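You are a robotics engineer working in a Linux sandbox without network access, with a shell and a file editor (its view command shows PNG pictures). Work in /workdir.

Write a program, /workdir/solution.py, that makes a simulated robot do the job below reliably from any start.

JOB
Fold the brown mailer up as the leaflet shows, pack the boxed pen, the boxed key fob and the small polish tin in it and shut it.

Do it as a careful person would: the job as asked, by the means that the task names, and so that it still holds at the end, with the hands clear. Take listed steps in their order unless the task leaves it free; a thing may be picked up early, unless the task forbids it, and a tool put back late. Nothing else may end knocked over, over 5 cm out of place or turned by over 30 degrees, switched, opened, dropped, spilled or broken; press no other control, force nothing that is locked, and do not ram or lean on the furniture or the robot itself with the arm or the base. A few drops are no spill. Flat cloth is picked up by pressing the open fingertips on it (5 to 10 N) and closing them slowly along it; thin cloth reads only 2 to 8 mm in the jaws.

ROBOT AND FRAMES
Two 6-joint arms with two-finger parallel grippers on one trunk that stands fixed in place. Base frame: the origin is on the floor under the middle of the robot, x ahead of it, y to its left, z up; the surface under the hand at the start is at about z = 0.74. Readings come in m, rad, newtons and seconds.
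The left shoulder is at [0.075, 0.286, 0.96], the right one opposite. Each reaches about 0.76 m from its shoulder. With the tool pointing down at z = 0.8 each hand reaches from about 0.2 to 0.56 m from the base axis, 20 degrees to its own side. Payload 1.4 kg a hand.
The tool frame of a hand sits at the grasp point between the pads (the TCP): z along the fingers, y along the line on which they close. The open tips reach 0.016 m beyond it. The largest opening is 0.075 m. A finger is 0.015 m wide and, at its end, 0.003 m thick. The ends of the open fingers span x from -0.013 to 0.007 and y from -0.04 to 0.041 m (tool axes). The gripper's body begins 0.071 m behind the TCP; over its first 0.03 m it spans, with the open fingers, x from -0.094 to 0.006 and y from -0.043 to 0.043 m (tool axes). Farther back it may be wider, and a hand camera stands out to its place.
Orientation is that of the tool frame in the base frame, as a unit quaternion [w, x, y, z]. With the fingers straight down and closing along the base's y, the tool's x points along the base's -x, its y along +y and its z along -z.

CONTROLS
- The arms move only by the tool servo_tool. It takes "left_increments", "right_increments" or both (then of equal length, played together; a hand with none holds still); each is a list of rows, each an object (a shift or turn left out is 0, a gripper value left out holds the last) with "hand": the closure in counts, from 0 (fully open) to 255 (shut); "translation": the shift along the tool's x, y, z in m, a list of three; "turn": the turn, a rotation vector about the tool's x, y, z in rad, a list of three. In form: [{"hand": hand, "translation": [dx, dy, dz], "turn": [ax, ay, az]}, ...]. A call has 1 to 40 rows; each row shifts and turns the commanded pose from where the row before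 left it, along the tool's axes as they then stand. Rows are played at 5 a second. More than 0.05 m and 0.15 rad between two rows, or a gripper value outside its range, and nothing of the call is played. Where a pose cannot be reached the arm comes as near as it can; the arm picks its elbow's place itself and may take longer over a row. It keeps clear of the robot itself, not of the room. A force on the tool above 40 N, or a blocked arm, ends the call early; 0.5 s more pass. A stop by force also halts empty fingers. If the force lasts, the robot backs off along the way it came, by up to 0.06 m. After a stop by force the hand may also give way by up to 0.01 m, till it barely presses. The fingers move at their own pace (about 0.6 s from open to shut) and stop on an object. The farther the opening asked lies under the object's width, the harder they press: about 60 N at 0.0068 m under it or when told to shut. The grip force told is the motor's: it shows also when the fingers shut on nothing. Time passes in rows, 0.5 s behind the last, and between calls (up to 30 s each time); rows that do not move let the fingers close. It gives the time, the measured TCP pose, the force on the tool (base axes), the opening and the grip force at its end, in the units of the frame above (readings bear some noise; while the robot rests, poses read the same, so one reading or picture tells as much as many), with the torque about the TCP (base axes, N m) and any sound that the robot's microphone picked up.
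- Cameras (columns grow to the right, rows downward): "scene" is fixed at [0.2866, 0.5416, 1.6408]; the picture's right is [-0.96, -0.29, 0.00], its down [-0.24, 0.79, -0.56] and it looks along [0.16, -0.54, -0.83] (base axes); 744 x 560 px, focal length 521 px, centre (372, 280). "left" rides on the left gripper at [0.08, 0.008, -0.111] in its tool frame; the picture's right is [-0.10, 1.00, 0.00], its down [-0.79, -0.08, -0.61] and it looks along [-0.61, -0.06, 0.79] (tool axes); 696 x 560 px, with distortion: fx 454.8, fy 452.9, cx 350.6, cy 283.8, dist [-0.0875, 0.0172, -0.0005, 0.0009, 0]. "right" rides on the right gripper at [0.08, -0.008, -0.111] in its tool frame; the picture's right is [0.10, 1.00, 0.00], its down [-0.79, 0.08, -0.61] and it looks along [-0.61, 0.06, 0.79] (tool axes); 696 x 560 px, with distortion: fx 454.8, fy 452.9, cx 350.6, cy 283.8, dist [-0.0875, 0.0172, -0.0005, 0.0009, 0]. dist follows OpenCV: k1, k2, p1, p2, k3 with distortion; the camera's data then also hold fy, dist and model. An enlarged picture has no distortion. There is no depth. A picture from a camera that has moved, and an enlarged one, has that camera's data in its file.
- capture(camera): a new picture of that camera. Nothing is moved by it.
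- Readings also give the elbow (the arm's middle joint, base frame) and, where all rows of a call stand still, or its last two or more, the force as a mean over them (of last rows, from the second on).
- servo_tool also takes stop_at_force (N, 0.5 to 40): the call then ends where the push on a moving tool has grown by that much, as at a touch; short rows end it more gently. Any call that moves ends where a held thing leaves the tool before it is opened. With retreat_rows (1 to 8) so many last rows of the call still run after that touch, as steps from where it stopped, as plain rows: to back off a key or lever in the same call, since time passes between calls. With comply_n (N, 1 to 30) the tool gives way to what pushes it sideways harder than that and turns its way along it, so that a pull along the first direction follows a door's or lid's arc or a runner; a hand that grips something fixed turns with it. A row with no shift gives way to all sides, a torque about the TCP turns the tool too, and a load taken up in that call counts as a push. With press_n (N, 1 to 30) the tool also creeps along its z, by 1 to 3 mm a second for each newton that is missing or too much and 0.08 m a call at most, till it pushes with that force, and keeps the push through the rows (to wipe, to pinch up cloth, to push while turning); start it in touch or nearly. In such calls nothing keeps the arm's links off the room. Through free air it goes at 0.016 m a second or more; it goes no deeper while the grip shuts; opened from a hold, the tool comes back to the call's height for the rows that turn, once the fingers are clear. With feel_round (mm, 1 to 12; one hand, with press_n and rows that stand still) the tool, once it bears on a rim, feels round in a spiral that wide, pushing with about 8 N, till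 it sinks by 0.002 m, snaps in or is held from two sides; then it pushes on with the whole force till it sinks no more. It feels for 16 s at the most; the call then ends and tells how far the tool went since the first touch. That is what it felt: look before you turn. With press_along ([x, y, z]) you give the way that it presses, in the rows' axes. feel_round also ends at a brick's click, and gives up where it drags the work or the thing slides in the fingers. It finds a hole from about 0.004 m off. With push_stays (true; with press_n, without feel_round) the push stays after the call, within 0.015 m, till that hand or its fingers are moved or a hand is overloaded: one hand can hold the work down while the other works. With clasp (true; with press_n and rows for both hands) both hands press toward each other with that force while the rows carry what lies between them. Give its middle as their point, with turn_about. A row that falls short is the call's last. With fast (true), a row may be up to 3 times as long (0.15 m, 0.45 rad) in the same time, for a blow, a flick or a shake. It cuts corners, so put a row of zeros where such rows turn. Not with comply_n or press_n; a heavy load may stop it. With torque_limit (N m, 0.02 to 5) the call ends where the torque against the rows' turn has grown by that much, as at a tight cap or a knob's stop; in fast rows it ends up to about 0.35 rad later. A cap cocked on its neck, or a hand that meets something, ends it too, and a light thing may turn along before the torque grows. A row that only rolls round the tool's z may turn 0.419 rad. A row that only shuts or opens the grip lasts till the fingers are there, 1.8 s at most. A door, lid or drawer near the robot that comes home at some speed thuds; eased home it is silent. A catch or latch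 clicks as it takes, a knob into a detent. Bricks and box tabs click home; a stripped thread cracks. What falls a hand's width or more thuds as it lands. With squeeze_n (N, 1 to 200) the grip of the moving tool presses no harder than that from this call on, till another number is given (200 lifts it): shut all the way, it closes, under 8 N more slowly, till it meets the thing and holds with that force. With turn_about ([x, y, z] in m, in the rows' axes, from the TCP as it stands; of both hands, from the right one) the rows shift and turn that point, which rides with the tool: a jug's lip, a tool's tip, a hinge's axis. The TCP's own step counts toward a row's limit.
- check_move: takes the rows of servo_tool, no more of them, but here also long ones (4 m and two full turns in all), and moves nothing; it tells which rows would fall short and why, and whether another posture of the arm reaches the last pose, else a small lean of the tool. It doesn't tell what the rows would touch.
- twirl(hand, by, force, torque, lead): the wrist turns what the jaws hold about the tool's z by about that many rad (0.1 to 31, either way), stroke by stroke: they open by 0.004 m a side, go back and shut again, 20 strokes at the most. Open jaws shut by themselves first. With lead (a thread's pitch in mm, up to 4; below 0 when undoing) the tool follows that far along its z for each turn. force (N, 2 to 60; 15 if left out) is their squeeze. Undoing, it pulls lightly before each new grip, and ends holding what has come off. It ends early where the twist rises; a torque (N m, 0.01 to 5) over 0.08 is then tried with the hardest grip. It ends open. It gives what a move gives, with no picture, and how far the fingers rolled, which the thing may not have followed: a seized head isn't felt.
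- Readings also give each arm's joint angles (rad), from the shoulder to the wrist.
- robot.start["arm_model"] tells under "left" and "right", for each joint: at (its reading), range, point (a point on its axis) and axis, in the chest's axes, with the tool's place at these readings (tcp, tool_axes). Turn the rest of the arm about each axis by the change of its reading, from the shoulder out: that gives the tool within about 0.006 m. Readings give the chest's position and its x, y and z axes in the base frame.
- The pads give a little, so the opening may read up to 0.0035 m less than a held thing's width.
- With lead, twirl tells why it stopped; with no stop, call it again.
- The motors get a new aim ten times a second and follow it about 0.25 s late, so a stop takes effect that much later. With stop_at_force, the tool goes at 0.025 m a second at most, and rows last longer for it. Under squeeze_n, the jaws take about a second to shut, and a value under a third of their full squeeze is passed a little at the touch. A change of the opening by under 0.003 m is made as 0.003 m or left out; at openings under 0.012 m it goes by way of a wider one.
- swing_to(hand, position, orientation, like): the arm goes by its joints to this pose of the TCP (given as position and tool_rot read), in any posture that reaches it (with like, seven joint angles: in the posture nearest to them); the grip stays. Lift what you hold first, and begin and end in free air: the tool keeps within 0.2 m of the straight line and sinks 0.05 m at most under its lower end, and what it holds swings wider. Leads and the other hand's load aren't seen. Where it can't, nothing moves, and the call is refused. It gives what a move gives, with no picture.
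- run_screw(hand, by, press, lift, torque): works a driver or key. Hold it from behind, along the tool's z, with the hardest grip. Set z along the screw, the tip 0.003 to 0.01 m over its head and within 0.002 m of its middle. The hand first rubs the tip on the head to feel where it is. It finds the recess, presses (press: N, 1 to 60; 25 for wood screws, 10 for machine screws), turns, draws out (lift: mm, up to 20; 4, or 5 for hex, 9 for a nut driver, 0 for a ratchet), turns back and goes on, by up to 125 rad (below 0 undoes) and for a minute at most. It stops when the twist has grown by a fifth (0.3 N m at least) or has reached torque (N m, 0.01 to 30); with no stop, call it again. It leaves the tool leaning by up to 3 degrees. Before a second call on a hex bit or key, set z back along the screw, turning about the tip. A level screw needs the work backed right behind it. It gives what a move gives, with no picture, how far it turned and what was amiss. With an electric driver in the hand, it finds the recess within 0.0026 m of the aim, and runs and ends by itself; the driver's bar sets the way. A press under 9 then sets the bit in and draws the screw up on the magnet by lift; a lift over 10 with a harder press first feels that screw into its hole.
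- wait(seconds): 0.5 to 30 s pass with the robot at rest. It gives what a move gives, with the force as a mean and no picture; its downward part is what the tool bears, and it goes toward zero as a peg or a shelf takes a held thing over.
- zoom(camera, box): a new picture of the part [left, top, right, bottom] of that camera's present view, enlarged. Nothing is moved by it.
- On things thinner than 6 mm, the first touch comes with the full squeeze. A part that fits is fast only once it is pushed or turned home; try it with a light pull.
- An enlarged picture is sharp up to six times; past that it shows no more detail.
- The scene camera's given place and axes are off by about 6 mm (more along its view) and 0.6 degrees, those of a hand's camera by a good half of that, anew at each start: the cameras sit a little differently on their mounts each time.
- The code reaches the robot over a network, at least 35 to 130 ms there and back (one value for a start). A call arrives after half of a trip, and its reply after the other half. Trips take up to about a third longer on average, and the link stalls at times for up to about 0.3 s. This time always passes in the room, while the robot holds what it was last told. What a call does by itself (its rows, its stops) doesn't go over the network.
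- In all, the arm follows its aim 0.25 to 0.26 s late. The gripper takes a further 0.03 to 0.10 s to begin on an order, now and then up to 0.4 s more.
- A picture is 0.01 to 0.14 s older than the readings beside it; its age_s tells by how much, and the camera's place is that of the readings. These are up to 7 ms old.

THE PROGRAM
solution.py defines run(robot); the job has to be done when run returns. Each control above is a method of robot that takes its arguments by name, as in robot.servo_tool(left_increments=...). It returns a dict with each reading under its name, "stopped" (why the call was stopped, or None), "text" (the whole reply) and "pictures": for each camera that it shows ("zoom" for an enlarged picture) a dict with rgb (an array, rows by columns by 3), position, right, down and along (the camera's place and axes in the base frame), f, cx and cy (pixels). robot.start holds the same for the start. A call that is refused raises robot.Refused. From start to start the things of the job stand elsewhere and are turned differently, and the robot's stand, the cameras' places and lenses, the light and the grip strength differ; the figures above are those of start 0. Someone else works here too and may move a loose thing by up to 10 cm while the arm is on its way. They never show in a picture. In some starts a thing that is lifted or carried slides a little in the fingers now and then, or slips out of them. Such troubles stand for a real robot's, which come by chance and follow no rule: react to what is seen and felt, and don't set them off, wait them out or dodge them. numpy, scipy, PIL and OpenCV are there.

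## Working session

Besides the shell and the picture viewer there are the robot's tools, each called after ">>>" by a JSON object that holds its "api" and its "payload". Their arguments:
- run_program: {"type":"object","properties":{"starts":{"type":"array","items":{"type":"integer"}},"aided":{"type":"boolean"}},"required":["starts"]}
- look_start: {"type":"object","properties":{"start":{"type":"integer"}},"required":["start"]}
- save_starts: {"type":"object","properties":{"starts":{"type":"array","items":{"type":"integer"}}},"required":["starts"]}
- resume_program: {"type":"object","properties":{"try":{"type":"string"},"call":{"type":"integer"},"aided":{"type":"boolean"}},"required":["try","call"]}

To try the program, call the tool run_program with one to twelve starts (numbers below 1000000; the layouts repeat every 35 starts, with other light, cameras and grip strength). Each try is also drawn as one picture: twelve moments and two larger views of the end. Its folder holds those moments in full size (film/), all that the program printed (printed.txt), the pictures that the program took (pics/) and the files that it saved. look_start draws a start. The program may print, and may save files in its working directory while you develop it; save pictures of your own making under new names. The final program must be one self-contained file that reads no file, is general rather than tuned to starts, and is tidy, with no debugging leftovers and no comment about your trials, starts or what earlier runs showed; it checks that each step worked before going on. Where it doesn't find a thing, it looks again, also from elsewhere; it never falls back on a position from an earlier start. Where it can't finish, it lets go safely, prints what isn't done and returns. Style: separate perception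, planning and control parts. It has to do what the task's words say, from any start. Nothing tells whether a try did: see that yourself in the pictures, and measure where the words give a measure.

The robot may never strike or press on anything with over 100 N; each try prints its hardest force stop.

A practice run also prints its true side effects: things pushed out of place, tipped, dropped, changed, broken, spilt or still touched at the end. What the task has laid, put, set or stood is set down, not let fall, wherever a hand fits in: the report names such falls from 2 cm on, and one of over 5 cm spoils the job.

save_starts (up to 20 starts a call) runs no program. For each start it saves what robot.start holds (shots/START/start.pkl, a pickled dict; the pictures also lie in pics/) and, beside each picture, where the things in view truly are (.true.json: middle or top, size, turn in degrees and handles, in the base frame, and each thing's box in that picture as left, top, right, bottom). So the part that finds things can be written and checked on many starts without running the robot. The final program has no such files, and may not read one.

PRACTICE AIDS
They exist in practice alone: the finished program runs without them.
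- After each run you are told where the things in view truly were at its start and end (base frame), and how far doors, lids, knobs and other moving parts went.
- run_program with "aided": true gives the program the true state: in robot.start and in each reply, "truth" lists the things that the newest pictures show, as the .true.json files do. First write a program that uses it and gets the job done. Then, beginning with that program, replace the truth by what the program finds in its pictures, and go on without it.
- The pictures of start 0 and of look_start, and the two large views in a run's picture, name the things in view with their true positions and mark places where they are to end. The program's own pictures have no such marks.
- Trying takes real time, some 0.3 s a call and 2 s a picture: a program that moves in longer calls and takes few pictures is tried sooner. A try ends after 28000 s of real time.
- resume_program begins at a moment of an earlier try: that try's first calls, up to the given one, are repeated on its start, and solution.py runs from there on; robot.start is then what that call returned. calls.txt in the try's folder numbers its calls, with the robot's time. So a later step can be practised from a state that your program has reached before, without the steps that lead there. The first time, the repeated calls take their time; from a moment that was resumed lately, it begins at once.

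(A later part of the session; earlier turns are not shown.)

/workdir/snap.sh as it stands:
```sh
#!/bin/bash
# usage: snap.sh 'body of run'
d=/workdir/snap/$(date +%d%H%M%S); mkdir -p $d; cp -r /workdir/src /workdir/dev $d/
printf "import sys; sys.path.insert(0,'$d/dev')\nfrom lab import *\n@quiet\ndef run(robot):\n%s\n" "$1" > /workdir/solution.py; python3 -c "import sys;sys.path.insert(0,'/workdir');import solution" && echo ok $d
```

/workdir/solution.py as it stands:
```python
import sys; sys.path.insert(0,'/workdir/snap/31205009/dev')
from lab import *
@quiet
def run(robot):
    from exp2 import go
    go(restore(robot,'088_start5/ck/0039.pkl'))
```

```bash
cd /workdir && cat src/job.py
```

```text
from ctl import *
# ======================================================================================================================
# Control: finding out where things are
# ======================================================================================================================


def fit_chain(chain, mount, sightings):
    """Set the joint offsets and base pose that best explain where the camera was; returns each sighting's misfit."""
    spread = np.repeat([0.015, 0.05, 0.012, 0.008], 3)
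    joints, cameras, weights = map(np.array, zip(*sightings))

    def misfit(values):
        chain.offset = values[:6] * spread[:6]
        chain.base = shift(chain.points[0]) @ twist(values[6:] * spread[6:]) @ shift(-chain.points[0])
        errors = inv(cameras) @ chain.tool(joints) @ mount
        errors = np.c_[errors[:, :3, 3], rotvec(errors[:, :3, :3])]
        return np.r_[values, (weights @ errors[..., None]).ravel()]

    values = least_squares(misfit, np.zeros(12), loss='soft_l1', f_scale=2, max_nfev=30).x
    return np.linalg.norm(misfit(values)[12:].reshape(-1, 6), axis=1)


class Watcher:
    """Takes pictures from good places and keeps the world up to date with them."""
    errors = {'scene': (0.0004, 0.0006), 'left': (0.002, 0.006), 'right': (0.002, 0.006)}

    def __init__(self, robot):
        self.world = World()
        self.body = Body(robot, self.world)
        self.arms, self.scene = self.body.arms, View(robot.start['pictures']['scene'])
        self.tints, self.scene_fix, self.seen = {}, np.eye(4), dict(FLAT)

    def park(self, hand):
        self.body.travel(hand, PARKED[hand])

    def picture(self, camera, points=None):
        """A view with the best known pose of its camera; the scene's is enlarged to show the points."""
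        if camera == 'scene' and points is not None:
            view = self.body.zoom(camera, self.scene.box_round(apply(inv(self.scene_fix), points)))
        else:
            view = self.body.look(camera)
        view.pose = self.scene_fix @ view.pose if camera == 'scene' else self.arms[camera].camera
        view.arms = [arm_spheres(arm.chain, arm.joints, arm.width) for arm in self.arms.values()]
        return view.prepare(self.tints[camera]) if camera in self.tints else view

    def go_to_lookouts(self, targets, elsewhere=False, steepest=60):
        """Take both hands to where their cameras see the points given for each."""
        eyes, others, tools = [self.scene.pose[:3, 3]], None, {}
        for hand in HANDS:
            arm = self.arms[hand]
            shunned = [arm.camera[:3, 3]] * elsewhere
            tools[hand] = plan_lookout(arm, self.world, targets[hand], steepest, eyes, shunned, others)
            eyes.append((tools[hand] @ arm.mount)[:3, 3])
            others = arm_spheres(arm.chain, arm.chain.solve(tools[hand])[0], OPEN)
        left = self.arms['left']
        free = apart(arm_spheres(left.chain, left.chain.solve(tools['left'])[0], OPEN), self.arms['right'].spheres()) > 0.04
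        for hand in HANDS if free else HANDS[::-1]:
            with suppress(Trouble):
                self.body.travel(hand, tools[hand], OPEN)

    def rim(self):
        return apply(self.world.place, rim_of(self.world.folds, 0.07))

    def locate_blank(self):
        """Find the flat blank, and with it the scene camera's true pose over the table."""
        world, view = self.world, self.scene
        for attempt in range(4):
            world.place = find_blank(view)
            world.things['leaflet'] = backdrop(world)
            self.go_to_lookouts(dict.fromkeys(HANDS, self.rim()), attempt > 0)
            if attempt % 2:
                for hand in HANDS:
                    self.park(hand)
            view = self.picture('scene')
            place = find_blank(view)
            self.tints['scene'] = np.median(view.tints(place), 0)
            near = self.picture('scene', outline_of(world.but(place)))
            told = near.pose
            if fit_camera(near, place, (0.008, 0.012)) is not None:
                world.place = told @ inv(near.pose) @ place
                world.place = on_table(*world.place[:2, 3], heading(world.place))
                self.scene_fix = world.place @ inv(place) @ near.pose @ inv(told)
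                world.things['leaflet'], world.table_edge = backdrop(world), outline_of(world)[:, 0].min()
                return
        raise Trouble('could not find the flat mailer')

    def calibrate(self, hand):
        """Find out how the arm differs from its model by looking at the flat blank from several postures."""
        arm, place, views, postures, sightings = self.arms[hand], self.world.place, [], [], []
        if hand == HANDS[0]:
            self.park(OTHER[hand])
        for tool in plan_sightings(hand, self.world, arm.mount, self.arms[OTHER[hand]].spheres()):
            with suppress(Trouble):
                self.body.travel(hand, tool, OPEN)
                views.append(self.picture(hand))
                postures.append(arm.joints)
                self.record('calibrate', hand)
        if len(views) > 3:
            arm.mount = find_mount(views, hand)
            self.tints[hand] = np.median(np.concatenate([view.tints(place) for view in views]), 0)
            for view, joints in zip(views, postures):
                view.pose = arm.chain.tool(joints) @ arm.mount
                information = fit_camera(view.prepare(self.tints[hand]), place, (0.012, 0.08))
                if information is not None:
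                    spread = np.linalg.inv(information + np.eye(6)) + np.diag(np.repeat([0.0007, 0.002], 3) ** 2)
                    sightings.append((joints, view.pose, np.linalg.cholesky(np.linalg.inv(spread)).T))
        fitted = len(sightings) > 3 and np.median(errors := fit_chain(arm.chain, arm.mount, sightings)) < 6
        self.note('CAL %s %s %s %s' % (hand, len(sightings), fitted and errors, arm.chain.offset / DEG))
        arm.goal = arm.tool
        self.park(hand)
        return fitted

    def begin(self):
        """Find everything and calibrate the arms; again if the blank was moved meanwhile."""
        self.locate_blank()
        for _ in range(3):
            before = self.world.place
            fitted = all([self.calibrate(hand) for hand in HANDS])
            self.observe(['scene'])
            if fitted and displacement(before, self.world.place) < 0.004:
                self.world.folds = dict(FLAT)
                return self.find_items()
        raise Trouble('could not calibrate the arms')

    def observe(self, cameras=('scene',) + HANDS):
        """Measure where the mailer is and how far each crease is folded."""
        world = self.world
        guesses = [state_of(world)] + [state_of(world.but(folds=self.seen))] * (world.folds != self.seen)
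        for attempt in range(3):
            self.go_to_lookouts(dict.fromkeys(HANDS, self.rim()), attempt > 0)
            views = [self.picture(camera, None if attempt else self.rim()) for camera in cameras]
            fit = Fit(views, [self.errors[camera] for camera in cameras], guesses)
            state = fit.solve()
            self.record('look', *cameras, fit=fit, state=state)
            if fit.share > 0.78 - 0.08 * attempt and fit.found > 50 * len(views):
                world.things, world.place = world.moved(frames_of(state)[0]).things, frames_of(state)[0]
                world.folds.update(zip(HINGES, state[4:]))
                self.seen = dict(world.folds)
                return
        raise Trouble('could not make out the mailer in the pictures')

    def find_items(self):
        """Find the items, wherever they lie, and their board."""
        world, missing = self.world, list(ITEMS)
        box, board = world.place[:2, 3], world.things['board'].frame[:2, 3] if 'board' in world.things else (0.38, -0.12)
        for attempt, spots in enumerate([(box, board), (box, board), ((0.45, 0.42), box), ((0.3, 0.2), (0.5, -0.05))]):
            self.go_to_lookouts({hand: cells_round(spot, (0.07, 0.11), 0.05).reshape(-1, 3) for hand, spot in zip(HANDS, spots)},
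                                attempt == 1, 30)
            views = [self.picture(camera) for camera in ('scene',) + HANDS]
            self.record('items', 'scene', *HANDS)
            for name in missing[:]:
                if (frame := find_thing(views, world, name)) is not None:
                    world.things[name] = slab_of(name, frame)
                    missing.remove(name)
                self.note('FOUND %s %.2f' % (name, world.last_score))
            if not missing and 'board' not in world.things:
                board = np.mean([world.things[name].frame[:2, 3] for name in ITEMS], 0)
                if (frame := find_thing(views, world, 'board', board, (0.2, 0.2))) is not None:
                    world.things['board'] = slab_of('board', frame)
            if not missing and 'board' in world.things:
                return
        raise Trouble(f'could not find the {" and the ".join(missing or ["board"])}')

    def confirm(self, hand):
        """Make sure that the mailer was not moved while the arm was on its way."""
        state, cameras = state_of(self.world), ('scene', hand)
        fit = Fit([self.picture(camera, self.rim()) for camera in cameras], [self.errors[camera] for camera in cameras], [state])
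        found = fit.refine(state, (12, 7, 4, 3), np.r_[5, 5, 2, 2, np.full(len(HINGES), 3)])
        self.record('confirm', *cameras, fit=fit, state=found)
        if fit.share < 0.6 or displacement(self.world.place, frames_of(found)[0]) > 0.007:
            raise Trouble('the mailer is not where it was')

    def spot_item(self, hand, name):
        """Look at an item from close by; returns the motion from where it was thought to be."""
        before = self.world.things[name].frame
        views = [self.picture(camera, cells_round(before[:2, 3], (0.16, 0.16), 0.15).reshape(-1, 3)) for camera in ('scene', hand)]
        frame = find_thing(views, self.world, name, before[:2, 3], (0.2, 0.2))
        self.record('item', 'scene', hand)
        if frame is None:
            raise Trouble(f'the {name} is not where it was')
        if frame[:3, 0] @ before[:3, 0] < 0:
            frame = frame @ pose(rot(Z, np.pi))
        self.world.things[name] = slab_of(name, frame)
        self.note('spotted %s %.2f %s' % (name, self.world.last_score, np.array(gap(frame, before)) * [1e3, 57]))
        if np.any(np.greater(gap(frame, before), (0.015, 0.2))):
            raise Trouble(f'the {name} has moved')
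        return frame @ inv(before)


# ======================================================================================================================
# Control: the moves
# ======================================================================================================================

class Worker(Watcher):
    """Carries out planned moves."""
    cargo = None

    def approach(self, move, tool, width=None):
        """Go to the start of a move, after parking the other arm if it is in the way."""
        other = OTHER[move.hand]
        if apart(move.swept(), self.arms[other].spheres()).min() < 0.015:
            self.park(other)
        self.body.travel(move.hand, tool, move.width if width is None else width)

    def hold(self, holder, force=HOLDING):
        """Take hold of the mailer; that sets it level if it was tipped."""
        place = holder.worlds[0].place
        raised = max(apply(self.world.place, holder.spot)[2] - apply(place, holder.spot)[2], 0)
        self.approach(holder, shift(Z * raised) @ holder.clear(place))
        self.confirm(holder.hand)
        (self.clamp if isinstance(holder, Clamp) else self.press)(holder, place, force, raised)
        self.world.place = place

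    def press(self, press, place, force, raised):
        """Press the mailer on the table, where it may be raised so far."""
        body, hand = self.body, press.hand
        body.go(hand, press.at(place, raised + 0.006))
        body.settle(hand, 0.003, 1)
        body.go(hand, press.at(place, -0.001), step=0.003)
        body.bear(hand, -Z * force)

    def clamp(self, clamp, place, force, raised):
        body, hand = self.body, clamp.hand
        body.settle(hand, 0.003, 1)
        body.go(hand, clamp.at(place, 0.02 + raised), clamp.at(place))
        body.settle(hand, 0.002, 1)
        body.pinch(hand, clamp.squeeze)
        self.note('clamped %.4f' % self.arms[hand].width, clamp)
        if self.arms[hand].width > 0.016:
            raise Trouble(f'the {hand} fingers did not get round the wall')
        body.bear(hand, -Z * force / 2)

    def let_go(self, holder):
        body, hand, place = self.body, holder.hand, self.world.place
        body.bear(hand, np.zeros(3))
        if isinstance(holder, Clamp):
            body.grip(hand, holder.width, squeeze_n=200)
        body.go(hand, holder.at(place, 0.02 if isinstance(holder, Clamp) else 0.009), holder.clear(place))

    def drag(self, goal, *holders):
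        """Slide the mailer over the table, pulling harder as long as the fingers trail."""
        start, paths, pulls, ways = levelled(self.world).place, {}, {}, {}
        for holder in holders:
            self.hold(holder, 6)
            arm = self.arms[holder.hand]
            paths[arm] = [holder.at(place, -0.001) for place in places_between(start, goal, int(displacement(start, goal) / 0.007) + 4)]
            ways[arm] = unit(paths[arm][-1][:3, 3] - paths[arm][0][:3, 3])
            pulls[arm] = arm.load - 0.4 * arm.load[2] * ways[arm]
        for _ in range(4):
            self.body.send({arm.hand: arm.aims(path, [pulls[arm]] * len(path)) for arm, path in paths.items()})
            lags = {arm: max(-arm.error() @ way, 0) for arm, way in ways.items()}
            for holder in holders:
                self.note('dragged', holder)
            if max(lags.values()) < 0.004:
                break
            for arm, way in ways.items():
                paths[arm], pulls[arm] = [arm.goal] * 2, pulls[arm] + way * min(0.5 * lags[arm] / arm.give(way), 1.2)
        self.world.things, self.world.place = self.world.moved(goal).things, goal
        for holder in holders:
            self.let_go(holder)

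    def engage(self, move):
        """Bring the finger from its clear pose to the panel."""
        body, hand = self.body, move.hand
        near, there = move.at(move.world, 0.015), move.at(move.world)
        if move.on_table:
            body.go(hand, shift(Z * 0.005) @ near)
            body.settle(hand)
            body.go(hand, shift(-Z * 0.002) @ near, step=0.003)
            body.bear(hand, -2 * Z)
            body.go(hand, shift(-Z * 0.002) @ there, step=0.003, force=-2 * Z)
            body.bear(hand, 7 * move.inward(move.start) - 2 * Z)
            body.bear(hand, move.push(move.start) - Z)
        else:
            body.go(hand, near)
            body.settle(hand, 0.002, 2)
            body.go(hand, there, step=0.004)
            body.bear(hand, move.push(move.start))
< truncated lines 279-290 >
...      error, ahead = arm.error() + trim, move.ahead(stage[-1])
            self.note('stage %.0f' % stage[-1], move, trim)
            if isinstance(move, Hook) and error @ move.inward(stage[-1]) > 0.012 or np.linalg.norm(error) > 0.028:
                return stage[-1]
            missing = -(error @ ahead) / arm.give(ahead)
            move.stiffer = np.clip(move.stiffer + 0.7 * missing / move.resistance(stage[-1]), move.softest, 2.2)
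            if isinstance(move, Push):
                trim = np.clip(trim - 0.7 * (error - ahead * (error @ ahead)), -0.008, 0.008)
        if move.end > 100:
            self.body.settle(move.hand, 0.003, 2)
            self.note('settled', move, trim)
        return move.end

    def withdraw(self, move, peak):
        """Let the panel spring back, and take the finger away."""
        shares, rest = np.linspace(0, 1, 9)[1:], move.relaxed(peak)
        self.body.follow(move.hand, [move.at(move.relaxed(peak, share)) for share in shares],
                         [move.push(peak) * (1 - share) ** 2 for share in shares])
        self.body.go(move.hand, move.at(rest, 0.016), move.clear(rest))
        self.world.folds = rest.folds
        self.note('off', move)

    def start(self, move, holder):
        self.hold(holder)
        self.body.travel(move.hand, move.clear(move.world), move.width)

    def fold(self, move, holder):
        self.start(move, holder)
        self.engage(move)
        self.withdraw(move, self.sweep(move))
        self.let_go(holder)

    def prop(self, rock, prop, holder):
        """Give the front wall a first bend, so that a finger can get behind it."""
        body, world, level = self.body, self.world, rock.world.place
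        self.approach(rock, rock.clear(rock.world))
        self.confirm(rock.hand)
        self.engage(rock)
        self.sweep(rock)
        world.place = prop.lifted.place
        body.travel(prop.hand, prop.clear(prop.world), prop.width)
        body.go(prop.hand, prop.at(prop.world, 0.015), prop.at(prop.world))
        body.settle(prop.hand)
        self.note('under', prop)
        self.withdraw(rock, rock.end)
        world.place = rocked(rock.world, 10).place
        body.travel(holder.hand, shift(Z * 0.015) @ holder.clear(level), holder.width)
        self.press(holder, level, HOLDING, 0.015)
        world.place = level
        body.bear(prop.hand, prop.push(prop.start))
        self.withdraw(prop, self.sweep(prop))
        self.let_go(holder)

    def roll(self, move, holder):
        """Roll an inner wall over the ears and pinch the double wall."""
        body, hand, arm = self.body, move.hand, self.arms[move.hand]
        self.start(move, holder)
        self.engage(move)
        if self.sweep(move) != move.end:
            raise Trouble(f'the {hand} inner wall is stuck')
        body.go(hand, move.astride(0.004), step=0.005)
        body.grip(hand, 0.032)
        body.settle(hand, 0.002)
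        self.world.folds = move.finished().folds
        for _ in range(12):
            body.pinch(hand, 60, 12)
            self.note('pinch %.4f' % arm.width, move)
            if arm.width < 0.01:
                break
        else:
            raise Trouble(f'the {hand} inner wall does not go down')
        self.lock(move)
        body.grip(hand, 0.05, squeeze_n=200)
        body.go(hand, shift(Z * 0.075) @ move.astride())
        self.let_go(holder)

    def lock(self, move):
        """Press the pinched double wall down until its tabs click into the floor."""
        body, hand, arm = self.body, move.hand, self.arms[move.hand]
        clicks, arm.contact, outward = body.clicks, HEEL, 3 * SIGN[hand] * self.world.place[:3, 1]
        body.bear(hand, outward)
        body.grip(hand, 0.013)
        body.go(hand, move.astride(-0.002), step=0.003, force=outward)
        for force in LOCKING:
            if body.clicks == clicks or force < LOCKING[-1]:
                body.bear(hand, outward + move.thrust * force)
                self.note('press %d %.4f' % (force, arm.width), move)
        body.bear(hand, np.zeros(3))
        arm.contact = Z * TIP

    def fold_wing(self, move, holder):
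        body, hand = self.body, move.hand
        self.start(move, holder)
        self.engage(move)
        reached = self.sweep(move)
        if reached == move.end:
            path, widths = move.squeezing()
            body.follow(hand, path, width=widths)
            body.pinch(hand, 20)
            self.note('squeezed %.4f' % self.arms[hand].width, move)
            body.follow(hand, path[::-1], width=widths[::-1], squeeze_n=200)
        self.withdraw(move, reached)
        self.let_go(holder)

    def fold_flap(self, move, holder):
        body, hand, rest = self.body, move.hand, move.relaxed(move.end)
        self.start(move, holder)
        body.settle(hand, 0.003, 1)
        body.go(hand, move.at(move.world))
        body.pinch(hand, 25)
        self.note('grasp %.4f' % self.arms[hand].width, move)
        angles = np.linspace(move.start, move.end, 24)
        body.follow(hand, [move.at(move.loaded(angle)) for angle in angles], [move.push(angle) for angle in angles])
        self.note('bent', move)
        body.follow(hand, [move.at(move.relaxed(move.end, share)) for share in np.linspace(0, 1, 9)[1:]])
        body.grip(hand, move.width, squeeze_n=200)
        body.go(hand, move.clear(rest))
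        self.world.folds = rest.folds
        self.let_go(holder)

    def take(self, move):
        body, hand = self.body, move.hand
        self.approach(move, move.above())
        body.settle(hand, 0.002, 2)
        move.tools = self.spot_item(hand, move.name) @ move.tools
        body.go(hand, move.above(0.012))
        body.settle(hand, 0.002, 2)
        body.go(hand, move.tools, step=0.004)
        body.settle(hand, 0.002, 1)
        body.pinch(hand, 10, 9)
        self.note('grasp %.4f' % self.arms[hand].width, move)
        if abs(self.arms[hand].width - ITEMS[move.name][0]) > 0.007:
            raise Trouble(f'the fingers missed the {move.name}')
        self.cargo = move
        del self.world.things[move.name]
        body.go(hand, move.above(), shift(Z * 0.03) @ move.above())

    def put(self, move):
        body, hand = self.body, move.hand
        if apart(move.swept(), self.arms[OTHER[hand]].spheres()).min() < 0.015:
            self.park(OTHER[hand])
        body.travel(hand, move.at(0.095), cargo=move.cargo())
        self.confirm(hand)
        for height in (0.06, 0.02, 0):
            body.go(hand, move.at(height), step=0.006)
            body.settle(hand, 0.002, 2)
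            self.note('down %.4f' % self.arms[hand].width, move)
        body.grip(hand, move.width, squeeze_n=200)
        self.cargo, put = None, inv(self.world.place) @ move.put
        self.world.things[move.name] = slab_of(move.name, self.world.place @ pose(rot(Z, heading(put)), [*put[:2, 3], CARD]))
        body.go(hand, move.at(0.03), move.at(0.095))

    def pack(self, take, put):
        self.take(take)
        self.put(put)

    def lead(self, move, first, last):
        """Take lid and flap from one state to the next."""
        states = np.linspace(first, last, 7)[1:]
        tools, widths = zip(*(move.at(*state) for state in states))
        forces = np.outer(np.interp(states[:, 1], (60, 115), (0, 1)), 1.5 * self.world.place[:3, 0] - 3 * Z) - Z
        self.body.follow(move.hand, list(tools), forces, widths)
        self.body.settle(move.hand, 0.003, 2 if last[1] > 90 else 1)
        self.world.folds = move.state(*last[:2]).folds
        self.note('stage %.4f %s' % (self.arms[move.hand].width, last[:2]), move)

    def shut(self, move):
        body, hand, states = self.body, move.hand, move.states()
        self.approach(move, move.clear(), OPEN)
        self.confirm(hand)
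        body.settle(hand, 0.003, 1)
        body.go(hand, move.at(*states[0])[0])
        for first, last in zip(states, states[1:]):
            self.lead(move, first, last)
        for angle in (73, 87):
            body.go(hand, move.pressing(angle, move.rear), step=0.002, force=-7 * Z, width=OPEN)
            self.note('down', move)
        body.bear(hand, np.zeros(3))
        body.go(hand, shift(Z * 0.025) @ move.pressing(78, move.rear), shift(Z * 0.025) @ move.pressing(78, 0.04))
        body.go(hand, move.pressing(90, 0.04), step=0.004)
        for force in (6, 12):
            body.bear(hand, -force * Z)
            self.note('press', move)
        body.bear(hand, np.zeros(3))
        body.go(hand, shift(Z * 0.03) @ move.pressing(90, 0.04), move.away())
        self.world.folds = move.state(90, 90).folds

    def break_off(self):
        """After trouble, take the loads off, put back what is carried, and draw both hands out."""
        self.world.place = levelled(self.world).place
        for hand, arm in sorted(self.arms.items(), key=lambda each: -each[1].load[2]):
            with suppress(Trouble):
                self.body.bear(hand, np.zeros(3))
                arm.contact = Z * TIP
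                arm.relax()
                if self.cargo and self.cargo.hand == hand:
                    self.body.travel(hand, self.cargo.above())
                    self.body.go(hand, self.cargo.tools, step=0.005)
                if self.world.clearance(arm.spheres()) < 0.015 or self.cargo:
                    width = min(arm.width + 0.025, OPEN) if arm.width > 0.0015 else 0
                    self.body.grip(hand, width, squeeze_n=200)
                    self.body.go(hand, shift(Z * 0.06) @ arm.goal @ shift(-Z * 0.03))
        self.cargo = None


# ======================================================================================================================
# The job
# ======================================================================================================================

class Step:
    """A goal with its test, its planner, its action, and the x, y and yaw of the mailer at which the arms reach best.

    Its needs are steps that are seen to before each try. A step that is not vital is given up without complaint."""

    def __init__(self, goal, done, plan, act, favourite=(0.41, 0.17, 8), tries=4, good=0.3, needs=(), vital=True):
        self.goal, self.done, self.plan, self.act, self.favourite = goal, done, plan, act, favourite
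        self.tries, self.good, self.needs, self.vital = tries, good, needs, vital


def folded(least, *names):
    return lambda world: sum(world.folds[name] for name in names) >= least


class Job(Worker):
    def wall_step(self, wall, least, peak, **options):
        plan = plan_back_wall if wall == 'back wall' else plan_front_wall
        return Step(f'fold up the {wall}', folded(least, wall), partial(plan, peak=peak), self.fold, **options)

    def upright(self, wall, least):
        return self.wall_step(wall, least, 91, tries=2, vital=False)

    def steps(self):
        """The steps of the leaflet, with the packing before the last."""
        back, front, sides = 'back wall', 'front wall', HANDS[::-1]
        yield self.wall_step(back, 25, 90, favourite=(0.37, 0.18, 25), tries=8)
        yield Step('lift the front wall', folded(7.5, front), plan_rocking, self.prop, tries=5, good=0.95)
        yield self.wall_step(back, 67, 154)
        yield self.wall_step(front, 70, 154, tries=6)
        for side in sides:
            for wall in (back, front):
                ear = f'{side} {wall.split()[0]} ear'
                yield Step(f'fold in the {ear}', folded(66, ear), partial(plan_ear, ear, peak=154), self.fold,
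                           needs=[self.upright(wall, 62)])
        for side in sides:
            yield Step(f'fold up the {side} wall', folded(42, *carried(f'{side} outer wall')), partial(plan_side_wall, side),
                       self.fold, (0.42, 0.17, 0), 8, needs=[self.upright(back, 62), self.upright(front, 62)])
        reclining = Step('bend the lid back', lambda world: world.folds['lid'] < 3, plan_reclining, self.fold, tries=2, vital=False)
        for side, needs in zip(sides, ([self.upright(back, 75)], [reclining])):
            yield Step(f'roll the {side} inner wall over', partial(is_locked, side), partial(plan_roll, side), self.roll,
                       (0.435, 0.17, 3), good=0.5, needs=needs)
        for side, yaw in zip(sides, (0, 18)):
            yield Step(f'fold the {side} lid wing', folded(82, f'{side} lid wing'), partial(plan_wing, side), self.fold_wing,
                       (0.405, 0.17, yaw))
        yield Step('fold the tuck flap', folded(45, 'tuck flap'), plan_flap, self.fold_flap, (0.4, 0.17, 15))
        for name in ITEMS:
            yield Step(f'pack the {name}', lambda world, name=name: name in world.packed(), partial(plan_packing, name),
                       self.pack, (0.37, 0.14, 5), 6, good=0.15)
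        yield Step('shut the lid', folded(86, 'lid'), plan_shutting, self.shut, (0.38, 0.16, 10), good=0.5)

    def better_place(self, step, world, score):
        """A place at which the step goes better than with that score, and the holds for sliding the mailer there."""
        found = None
        for count, place in enumerate(islice(places_near(world, step.favourite), 40)):
            if found and (score >= step.good or count > 10):
                break
            there = step.plan(world.moved(place))[0]
            self.note('  place %s %.2f' % (np.r_[place[:2, 3] * 100, heading(place) / DEG], there))
            if there > score + 0.1 and (holders := plan_drag(world, place)[1:]):
                score, found = there, (place, *holders)
        return found

    def achieve(self, step):
        """Work towards a goal until the pictures show that it is met."""
        tries, drags, mishaps = 0, 0, []
        while not step.done(self.world):
            if tries == step.tries or len(mishaps) > 6:
                if step.vital:
                    raise Trouble(f'could not {step.goal}' + ''.join(f'; {mishap}' for mishap in mishaps[-1:]))
                return
            for need in step.needs:
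                self.achieve(need)
            world = levelled(self.world)
            world.attempt = tries + len(mishaps)
            score, *moves = step.plan(world)
            self.tell(step.goal, score, *moves)
            wanting = score < step.good and drags < 2 * step.vital or not moves and drags < 5
            drag = self.better_place(step, world, score) if wanting else None
            try:
                if drag:
                    drags += 1
                    self.tell('drag', 0, *drag[1:])
                    self.drag(*drag)
                elif moves:
                    tries += 1
                    step.act(*moves)
                else:
                    tries += 1
                    raise Trouble('the arms find no way')
            except Trouble as mishap:
                self.note('TROUBLE %s' % mishap)
                mishaps.append(mishap)
                self.break_off()
            self.observe()
            if step.act == self.pack:
                self.find_items()
```

```bash
cd /workdir && ./snap.sh "    j=Lab(robot);j.begin();j.save('begun')"
```

```text
ok /workdir/snap/31220909
```

>>> {"api": "run_program", "payload": {"starts": [17,9,0], "aided": true}}

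```text
start 17: the program ran to its end; ended at 134 s after 49 calls; force stops 0; side effects: none; picture: runs/091_start17/film.png
truly, at the start (base frame, m): brown mailer middle [0.341, 0.09, 0.741], turned -69.0 degrees; boxed pen middle [0.413, -0.265, 0.766], turned -139.0 degrees; brown mailer inside top [0.345, 0.092, 0.743], turned -69.0 degrees; boxed key fob middle [0.37, -0.329, 0.766], turned -139.0 degrees; small polish tin middle [0.29, -0.226, 0.766], turned -139.0 degrees; brown mailer front wall middle [0.251, 0.055, 0.741], turned to 0.0 degrees (shut 90.0, open 0.0); order board middle [0.365, -0.267, 0.749], turned -139.0 degrees; brown mailer right front ear middle [0.299, -0.064, 0.741], turned to -0.0 degrees (shut 90.0, open 0.0); brown mailer right outer wall middle [0.392, -0.039, 0.741], turned to 0.0 degrees (shut 90.0, open 0.0); brown mailer left front ear middle [0.206, 0.174, 0.741], turned to -0.0 degrees (shut 90.0, open 0.0); brown mailer right inner wall middle [0.42, -0.111, 0.741], turned to 0.0 degrees (shut 90.0, open 0.0); brown mailer right wall top middle [0.406, -0.076, 0.741], turned to 0.0 degrees (shut 90.0, open 0.0); brown mailer back wall middle [0.432, 0.125, 0.741], turned to -0.0 degrees (shut 90.0, open 0.0); brown mailer left outer wall middle [0.291, 0.219, 0.741], turned to 0.0 degrees (shut 90.0, open 0.0); brown mailer right back ear middle [0.477, 0.006, 0.741], turned to 0.0 degrees (shut 90.0, open 0.0); brown mailer left wall top middle [0.276, 0.256, 0.741], turned to 0.0 degrees (shut 90.0, open 0.0)
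truly, at the end (base frame, m): brown mailer middle [0.341, 0.09, 0.741], turned -69.0 degrees; boxed pen middle [0.413, -0.265, 0.766], turned -139.0 degrees; brown mailer inside top [0.345, 0.092, 0.743], turned -69.0 degrees; boxed key fob middle [0.37, -0.329, 0.766], turned -139.0 degrees; small polish tin middle [0.29, -0.226, 0.766], turned -139.0 degrees; brown mailer back wall middle [0.432, 0.125, 0.741], turned to -0.0 degrees (shut 90.0, open 0.0); brown mailer right outer wall middle [0.392, -0.039, 0.741], turned to 0.0 degrees (shut 90.0, open 0.0); brown mailer front wall middle [0.251, 0.055, 0.741], turned to 0.0 degrees (shut 90.0, open 0.0); brown mailer right back ear middle [0.477, 0.006, 0.741], turned to 0.0 degrees (shut 90.0, open 0.0); brown mailer right wall top middle [0.406, -0.076, 0.741], turned to 0.0 degrees (shut 90.0, open 0.0); brown mailer right front ear middle [0.299, -0.064, 0.741], turned to -0.0 degrees (shut 90.0, open 0.0); brown mailer left outer wall middle [0.291, 0.219, 0.741], turned to 0.0 degrees (shut 90.0, open 0.0); brown mailer left back ear middle [0.384, 0.244, 0.741], turned to 0.0 degrees (shut 90.0, open 0.0); brown mailer lid middle [0.52, 0.16, 0.741], turned to -0.0 degrees (shut 90.0, open 0.0); brown mailer right inner wall middle [0.42, -0.111, 0.741], turned to 0.0 degrees (shut 90.0, open 0.0); brown mailer left front ear middle [0.206, 0.174, 0.741], turned to -0.0 degrees (shut 90.0, open 0.0)
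truly, parts that move: brown mailer front wall turns from 90 (shut) to 0 (open) degrees: 0 at the start, 0 to 0 on the way, 0 at the end; brown mailer right front ear turns from 90 (shut) to 0 (open) degrees: -0 at the start, -0 to -0 on the way, -0 at the end; brown mailer right outer wall turns from 90 (shut) to 0 (open) degrees: 0 at the start, 0 to 0 on the way, 0 at the end; brown mailer left front ear turns from 90 (shut) to 0 (open) degrees: -0 at the start, -0 to -0 on the way, -0 at the end; brown mailer right inner wall turns from 90 (shut) to 0 (open) degrees: 0 at the start, 0 to 0 on the way, 0 at the end; brown mailer right wall top turns from 90 (shut) to 0 (open) degrees: 0 at the start, 0 to 0 on the way, 0 at the end; brown mailer back wall turns from 90 (shut) to 0 (open) degrees: -0 at the start, -0 to -0 on the way, -0 at the end; brown mailer left outer wall turns from 90 (shut) to 0 (open) degrees: 0 at the start, 0 to 0 on the way, 0 at the end

start 9: the program ran to its end; ended at 117 s after 44 calls; force stops 0; side effects: none; picture: runs/091_start9/film.png
truly, at the start (base frame, m): brown mailer middle [0.389, 0.125, 0.741], turned -63.0 degrees; boxed pen middle [0.5, -0.327, 0.766], turned 58.0 degrees; brown mailer inside top [0.392, 0.127, 0.743], turned -63.0 degrees; boxed key fob middle [0.523, -0.254, 0.766], turned 58.0 degrees; small polish tin middle [0.629, -0.329, 0.766], turned 58.0 degrees; brown mailer front wall middle [0.303, 0.081, 0.741], turned to 0.0 degrees (shut 90.0, open 0.0); brown mailer left front ear middle [0.245, 0.195, 0.741], turned to -0.0 degrees (shut 90.0, open 0.0); brown mailer right front ear middle [0.362, -0.032, 0.741], turned to -0.0 degrees (shut 90.0, open 0.0); brown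 mailer left outer wall middle [0.325, 0.249, 0.741], turned to 0.0 degrees (shut 90.0, open 0.0); brown mailer right outer wall middle [0.452, 0.002, 0.741], turned to 0.0 degrees (shut 90.0, open 0.0); brown mailer left wall top middle [0.307, 0.283, 0.741], turned to 0.0 degrees (shut 90.0, open 0.0); brown mailer right wall top middle [0.47, -0.033, 0.741], turned to 0.0 degrees (shut 90.0, open 0.0); brown mailer back wall middle [0.475, 0.17, 0.741], turned to -0.0 degrees (shut 90.0, open 0.0); brown mailer left inner wall middle [0.29, 0.317, 0.741], turned to 0.0 degrees (shut 90.0, open 0.0); brown mailer left back ear middle [0.415, 0.282, 0.741], turned to 0.0 degrees (shut 90.0, open 0.0); brown mailer right inner wall middle [0.488, -0.067, 0.741], turned to 0.0 degrees (shut 90.0, open 0.0)
truly, at the end (base frame, m): brown mailer middle [0.389, 0.125, 0.741], turned -63.0 degrees; boxed pen middle [0.5, -0.327, 0.766], turned 58.0 degrees; brown mailer inside top [0.392, 0.127, 0.743], turned -63.0 degrees; boxed key fob middle [0.523, -0.254, 0.766], turned 58.0 degrees; small polish tin middle [0.629, -0.329, 0.766], turned 58.0 degrees; brown mailer left back ear middle [0.415, 0.282, 0.741], turned to 0.0 degrees (shut 90.0, open 0.0); brown mailer left outer wall middle [0.325, 0.249, 0.741], turned to 0.0 degrees (shut 90.0, open 0.0); brown mailer left wall top middle [0.307, 0.283, 0.741], turned to 0.0 degrees (shut 90.0, open 0.0); brown mailer right front ear middle [0.362, -0.032, 0.741], turned to -0.0 degrees (shut 90.0, open 0.0); brown mailer left inner wall middle [0.29, 0.317, 0.741], turned to 0.0 degrees (shut 90.0, open 0.0); brown mailer back wall middle [0.475, 0.17, 0.741], turned to -0.0 degrees (shut 90.0, open 0.0); brown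 mailer left lid wing middle [0.506, 0.319, 0.741], turned to 0.0 degrees (shut 90.0, open 0.0); brown mailer left front ear middle [0.245, 0.195, 0.741], turned to -0.0 degrees (shut 90.0, open 0.0); brown mailer front wall middle [0.303, 0.081, 0.741], turned to 0.0 degrees (shut 90.0, open 0.0); brown mailer right outer wall middle [0.452, 0.002, 0.741], turned to 0.0 degrees (shut 90.0, open 0.0); brown mailer right wall top middle [0.47, -0.033, 0.741], turned to 0.0 degrees (shut 90.0, open 0.0)
truly, parts that move: brown mailer front wall turns from 90 (shut) to 0 (open) degrees: 0 at the start, 0 to 0 on the way, 0 at the end; brown mailer left front ear turns from 90 (shut) to 0 (open) degrees: -0 at the start, -0 to -0 on the way, -0 at the end; brown mailer right front ear turns from 90 (shut) to 0 (open) degrees: -0 at the start, -0 to -0 on the way, -0 at the end; brown mailer left outer wall turns from 90 (shut) to 0 (open) degrees: 0 at the start, 0 to 0 on the way, 0 at the end; brown mailer right outer wall turns from 90 (shut) to 0 (open) degrees: 0 at the start, 0 to 0 on the way, 0 at the end; brown mailer left wall top turns from 90 (shut) to 0 (open) degrees: 0 at the start, 0 to 0 on the way, 0 at the end; brown mailer right wall top turns from 90 (shut) to 0 (open) degrees: 0 at the start, 0 to 0 on the way, 0 at the end; brown mailer back wall turns from 90 (shut) to 0 (open) degrees: -0 at the start, -0 to -0 on the way, -0 at the end

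start 0: the program ran to its end; ended at 140 s after 58 calls; force stops 0; side effects: none; picture: runs/091_start0/film.png
truly, at the start (base frame, m): brown mailer middle [0.336, 0.153, 0.741], turned -107.0 degrees; boxed pen middle [0.417, -0.327, 0.766], turned 64.0 degrees; brown mailer inside top [0.34, 0.152, 0.743], turned -107.0 degrees; boxed key fob middle [0.432, -0.252, 0.766], turned 64.0 degrees; small polish tin middle [0.545, -0.316, 0.766], turned 64.0 degrees; brown mailer right front ear middle [0.208, 0.058, 0.741], turned to -0.0 degrees (shut 90.0, open 0.0); brown mailer right outer wall middle [0.296, 0.02, 0.741], turned to 0.0 degrees (shut 90.0, open 0.0); brown mailer right wall top middle [0.285, -0.017, 0.741], turned to 0.0 degrees (shut 90.0, open 0.0); brown mailer front wall middle [0.244, 0.181, 0.741], turned to 0.0 degrees (shut 90.0, open 0.0); brown mailer right inner wall middle [0.274, -0.054, 0.741], turned to 0.0 degrees (shut 90.0, open 0.0); brown mailer right back ear middle [0.391, 0.003, 0.741], turned to 0.0 degrees (shut 90.0, open 0.0); brown mailer back wall middle [0.429, 0.125, 0.741], turned to -0.0 degrees (shut 90.0, open 0.0); brown mailer left front ear middle [0.281, 0.303, 0.741], turned to -0.0 degrees (shut 90.0, open 0.0); brown mailer right lid wing middle [0.487, -0.016, 0.741], turned to 0.0 degrees (shut 90.0, open 0.0); brown mailer left outer wall middle [0.376, 0.286, 0.741], turned to 0.0 degrees (shut 90.0, open 0.0); brown mailer lid middle [0.521, 0.098, 0.741], turned to -0.0 degrees (shut 90.0, open 0.0)
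truly, at the end (base frame, m): brown mailer middle [0.336, 0.153, 0.741], turned -107.0 degrees; boxed pen middle [0.417, -0.327, 0.766], turned 64.0 degrees; brown mailer inside top [0.34, 0.152, 0.743], turned -107.0 degrees; boxed key fob middle [0.432, -0.252, 0.766], turned 64.0 degrees; small polish tin middle [0.545, -0.316, 0.766], turned 64.0 degrees; brown mailer front wall middle [0.244, 0.181, 0.741], turned to 0.0 degrees (shut 90.0, open 0.0); brown mailer right outer wall middle [0.296, 0.02, 0.741], turned to 0.0 degrees (shut 90.0, open 0.0); brown mailer right front ear middle [0.208, 0.058, 0.741], turned to -0.0 degrees (shut 90.0, open 0.0); brown mailer back wall middle [0.429, 0.125, 0.741], turned to -0.0 degrees (shut 90.0, open 0.0); brown mailer right wall top middle [0.285, -0.017, 0.741], turned to 0.0 degrees (shut 90.0, open 0.0); brown mailer right back ear middle [0.391, 0.003, 0.741], turned to 0.0 degrees (shut 90.0, open 0.0); brown mailer left outer wall middle [0.376, 0.286, 0.741], turned to 0.0 degrees (shut 90.0, open 0.0); brown mailer left front ear middle [0.281, 0.303, 0.741], turned to -0.0 degrees (shut 90.0, open 0.0); brown mailer right inner wall middle [0.274, -0.054, 0.741], turned to 0.0 degrees (shut 90.0, open 0.0); brown mailer left back ear middle [0.465, 0.248, 0.741], turned to 0.0 degrees (shut 90.0, open 0.0); brown mailer left wall top middle [0.388, 0.323, 0.741], turned to 0.0 degrees (shut 90.0, open 0.0)
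truly, parts that move: brown mailer right front ear turns from 90 (shut) to 0 (open) degrees: -0 at the start, -0 to -0 on the way, -0 at the end; brown mailer right outer wall turns from 90 (shut) to 0 (open) degrees: 0 at the start, 0 to 0 on the way, 0 at the end; brown mailer right wall top turns from 90 (shut) to 0 (open) degrees: 0 at the start, 0 to 0 on the way, 0 at the end; brown mailer front wall turns from 90 (shut) to 0 (open) degrees: 0 at the start, 0 to 0 on the way, 0 at the end; brown mailer right inner wall turns from 90 (shut) to 0 (open) degrees: 0 at the start, 0 to 0 on the way, 0 at the end; brown mailer right back ear turns from 90 (shut) to 0 (open) degrees: 0 at the start, 0 to 0 on the way, 0 at the end; brown mailer back wall turns from 90 (shut) to 0 (open) degrees: -0 at the start, -0 to -0 on the way, -0 at the end; brown mailer left front ear turns from 90 (shut) to 0 (open) degrees: -0 at the start, -0 to -0 on the way, -0 at the end
```

```bash
cd /workdir && for s in 17 9 0; do cat runs/091_start$s/log.txt; done
```

```text
/workdir/runs/091_start17 Thu Dec 31 22:09:23 2026
  CAL left 7 [6.6 2.1 4.  2.9 3.1 5.5 3.8] [ 0.8 -0.1  0.1  3.   2.3  0.3] 19 52s 
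  CAL right 7 [2.6 3.4 2.1 1.5 1.8 2.2 2.9] [-0.7 -0.1 -0.4 -0.8 -0.4 -0.4] 34 88s 
LOOK 39 110s sh0.98 n389 d1 (0.331 0.100 20.8) r1 BW2 TF-3 RFE-2 | true  | real 60 cpu 8
  FOUND pen 0.56 44 120s 
  FOUND fob 0.23 44 120s 
  FOUND tin 0.93 44 120s 
  FOUND fob 0.72 49 133s 
ITEMS pen (0.399 -0.255 40.5) tin (0.275 -0.213 0.0) fob (0.353 -0.313 40.5) board (0.351 -0.251 40.5) []
CK begun 49
real 75 cpu 10
/workdir/runs/091_start9 Thu Dec 31 22:09:23 2026
  CAL left 7 [3.1 1.6 1.2 1.5 2.8 3.6 2.4] [ 0.5  0.   0.3 -1.8  2.1  2.2] 20 56s 
  CAL right 7 [1.7 1.4 1.3 1.4 1.5 0.8 1.9] [-1.   0.3 -0.8  1.2 -3.4 -3.7] 35 92s 
LOOK 39 112s sh0.98 n381 d0 (0.386 0.119 27.1) r0 RFE2 | true  | real 62 cpu 8
  FOUND pen 0.84 44 117s 
  FOUND fob 0.88 44 117s 
  FOUND tin 0.91 44 117s 
ITEMS pen (0.495 -0.331 57.0) fob (0.517 -0.260 58.5) tin (0.624 -0.333 0.0) board (0.538 -0.316 57.0) []
CK begun 44
real 67 cpu 9
/workdir/runs/091_start0 Thu Dec 31 22:09:23 2026
  CAL left 7 [3.1 2.  3.2 1.2 3.5 4.2 2. ] [-0.6 -0.1 -0.1  1.  -3.4 -3.1] 19 53s 
  CAL right 7 [3.7 1.3 4.5 2.3 2.9 1.8 3.5] [-0.1 -0.1  0.3 -1.1 -0.7  1.9] 34 93s 
LOOK 38 108s sh0.97 n379 d0 (0.336 0.154 -16.8) r0 TF-2 LFE2 | true  | real 59 cpu 7
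  FOUND pen 0.20 43 113s 
  FOUND fob 0.29 43 113s 
  FOUND tin 0.90 43 113s 
  FOUND pen 0.22 48 128s 
  FOUND fob 0.85 48 128s 
  FOUND pen 0.24 53 134s 
  FOUND pen 0.59 58 140s 
ITEMS tin (0.543 -0.314 0.0) fob (0.433 -0.246 64.5) pen (0.414 -0.325 63.0) board (0.458 -0.303 63.0) []
CK begun 58
real 82 cpu 11
```

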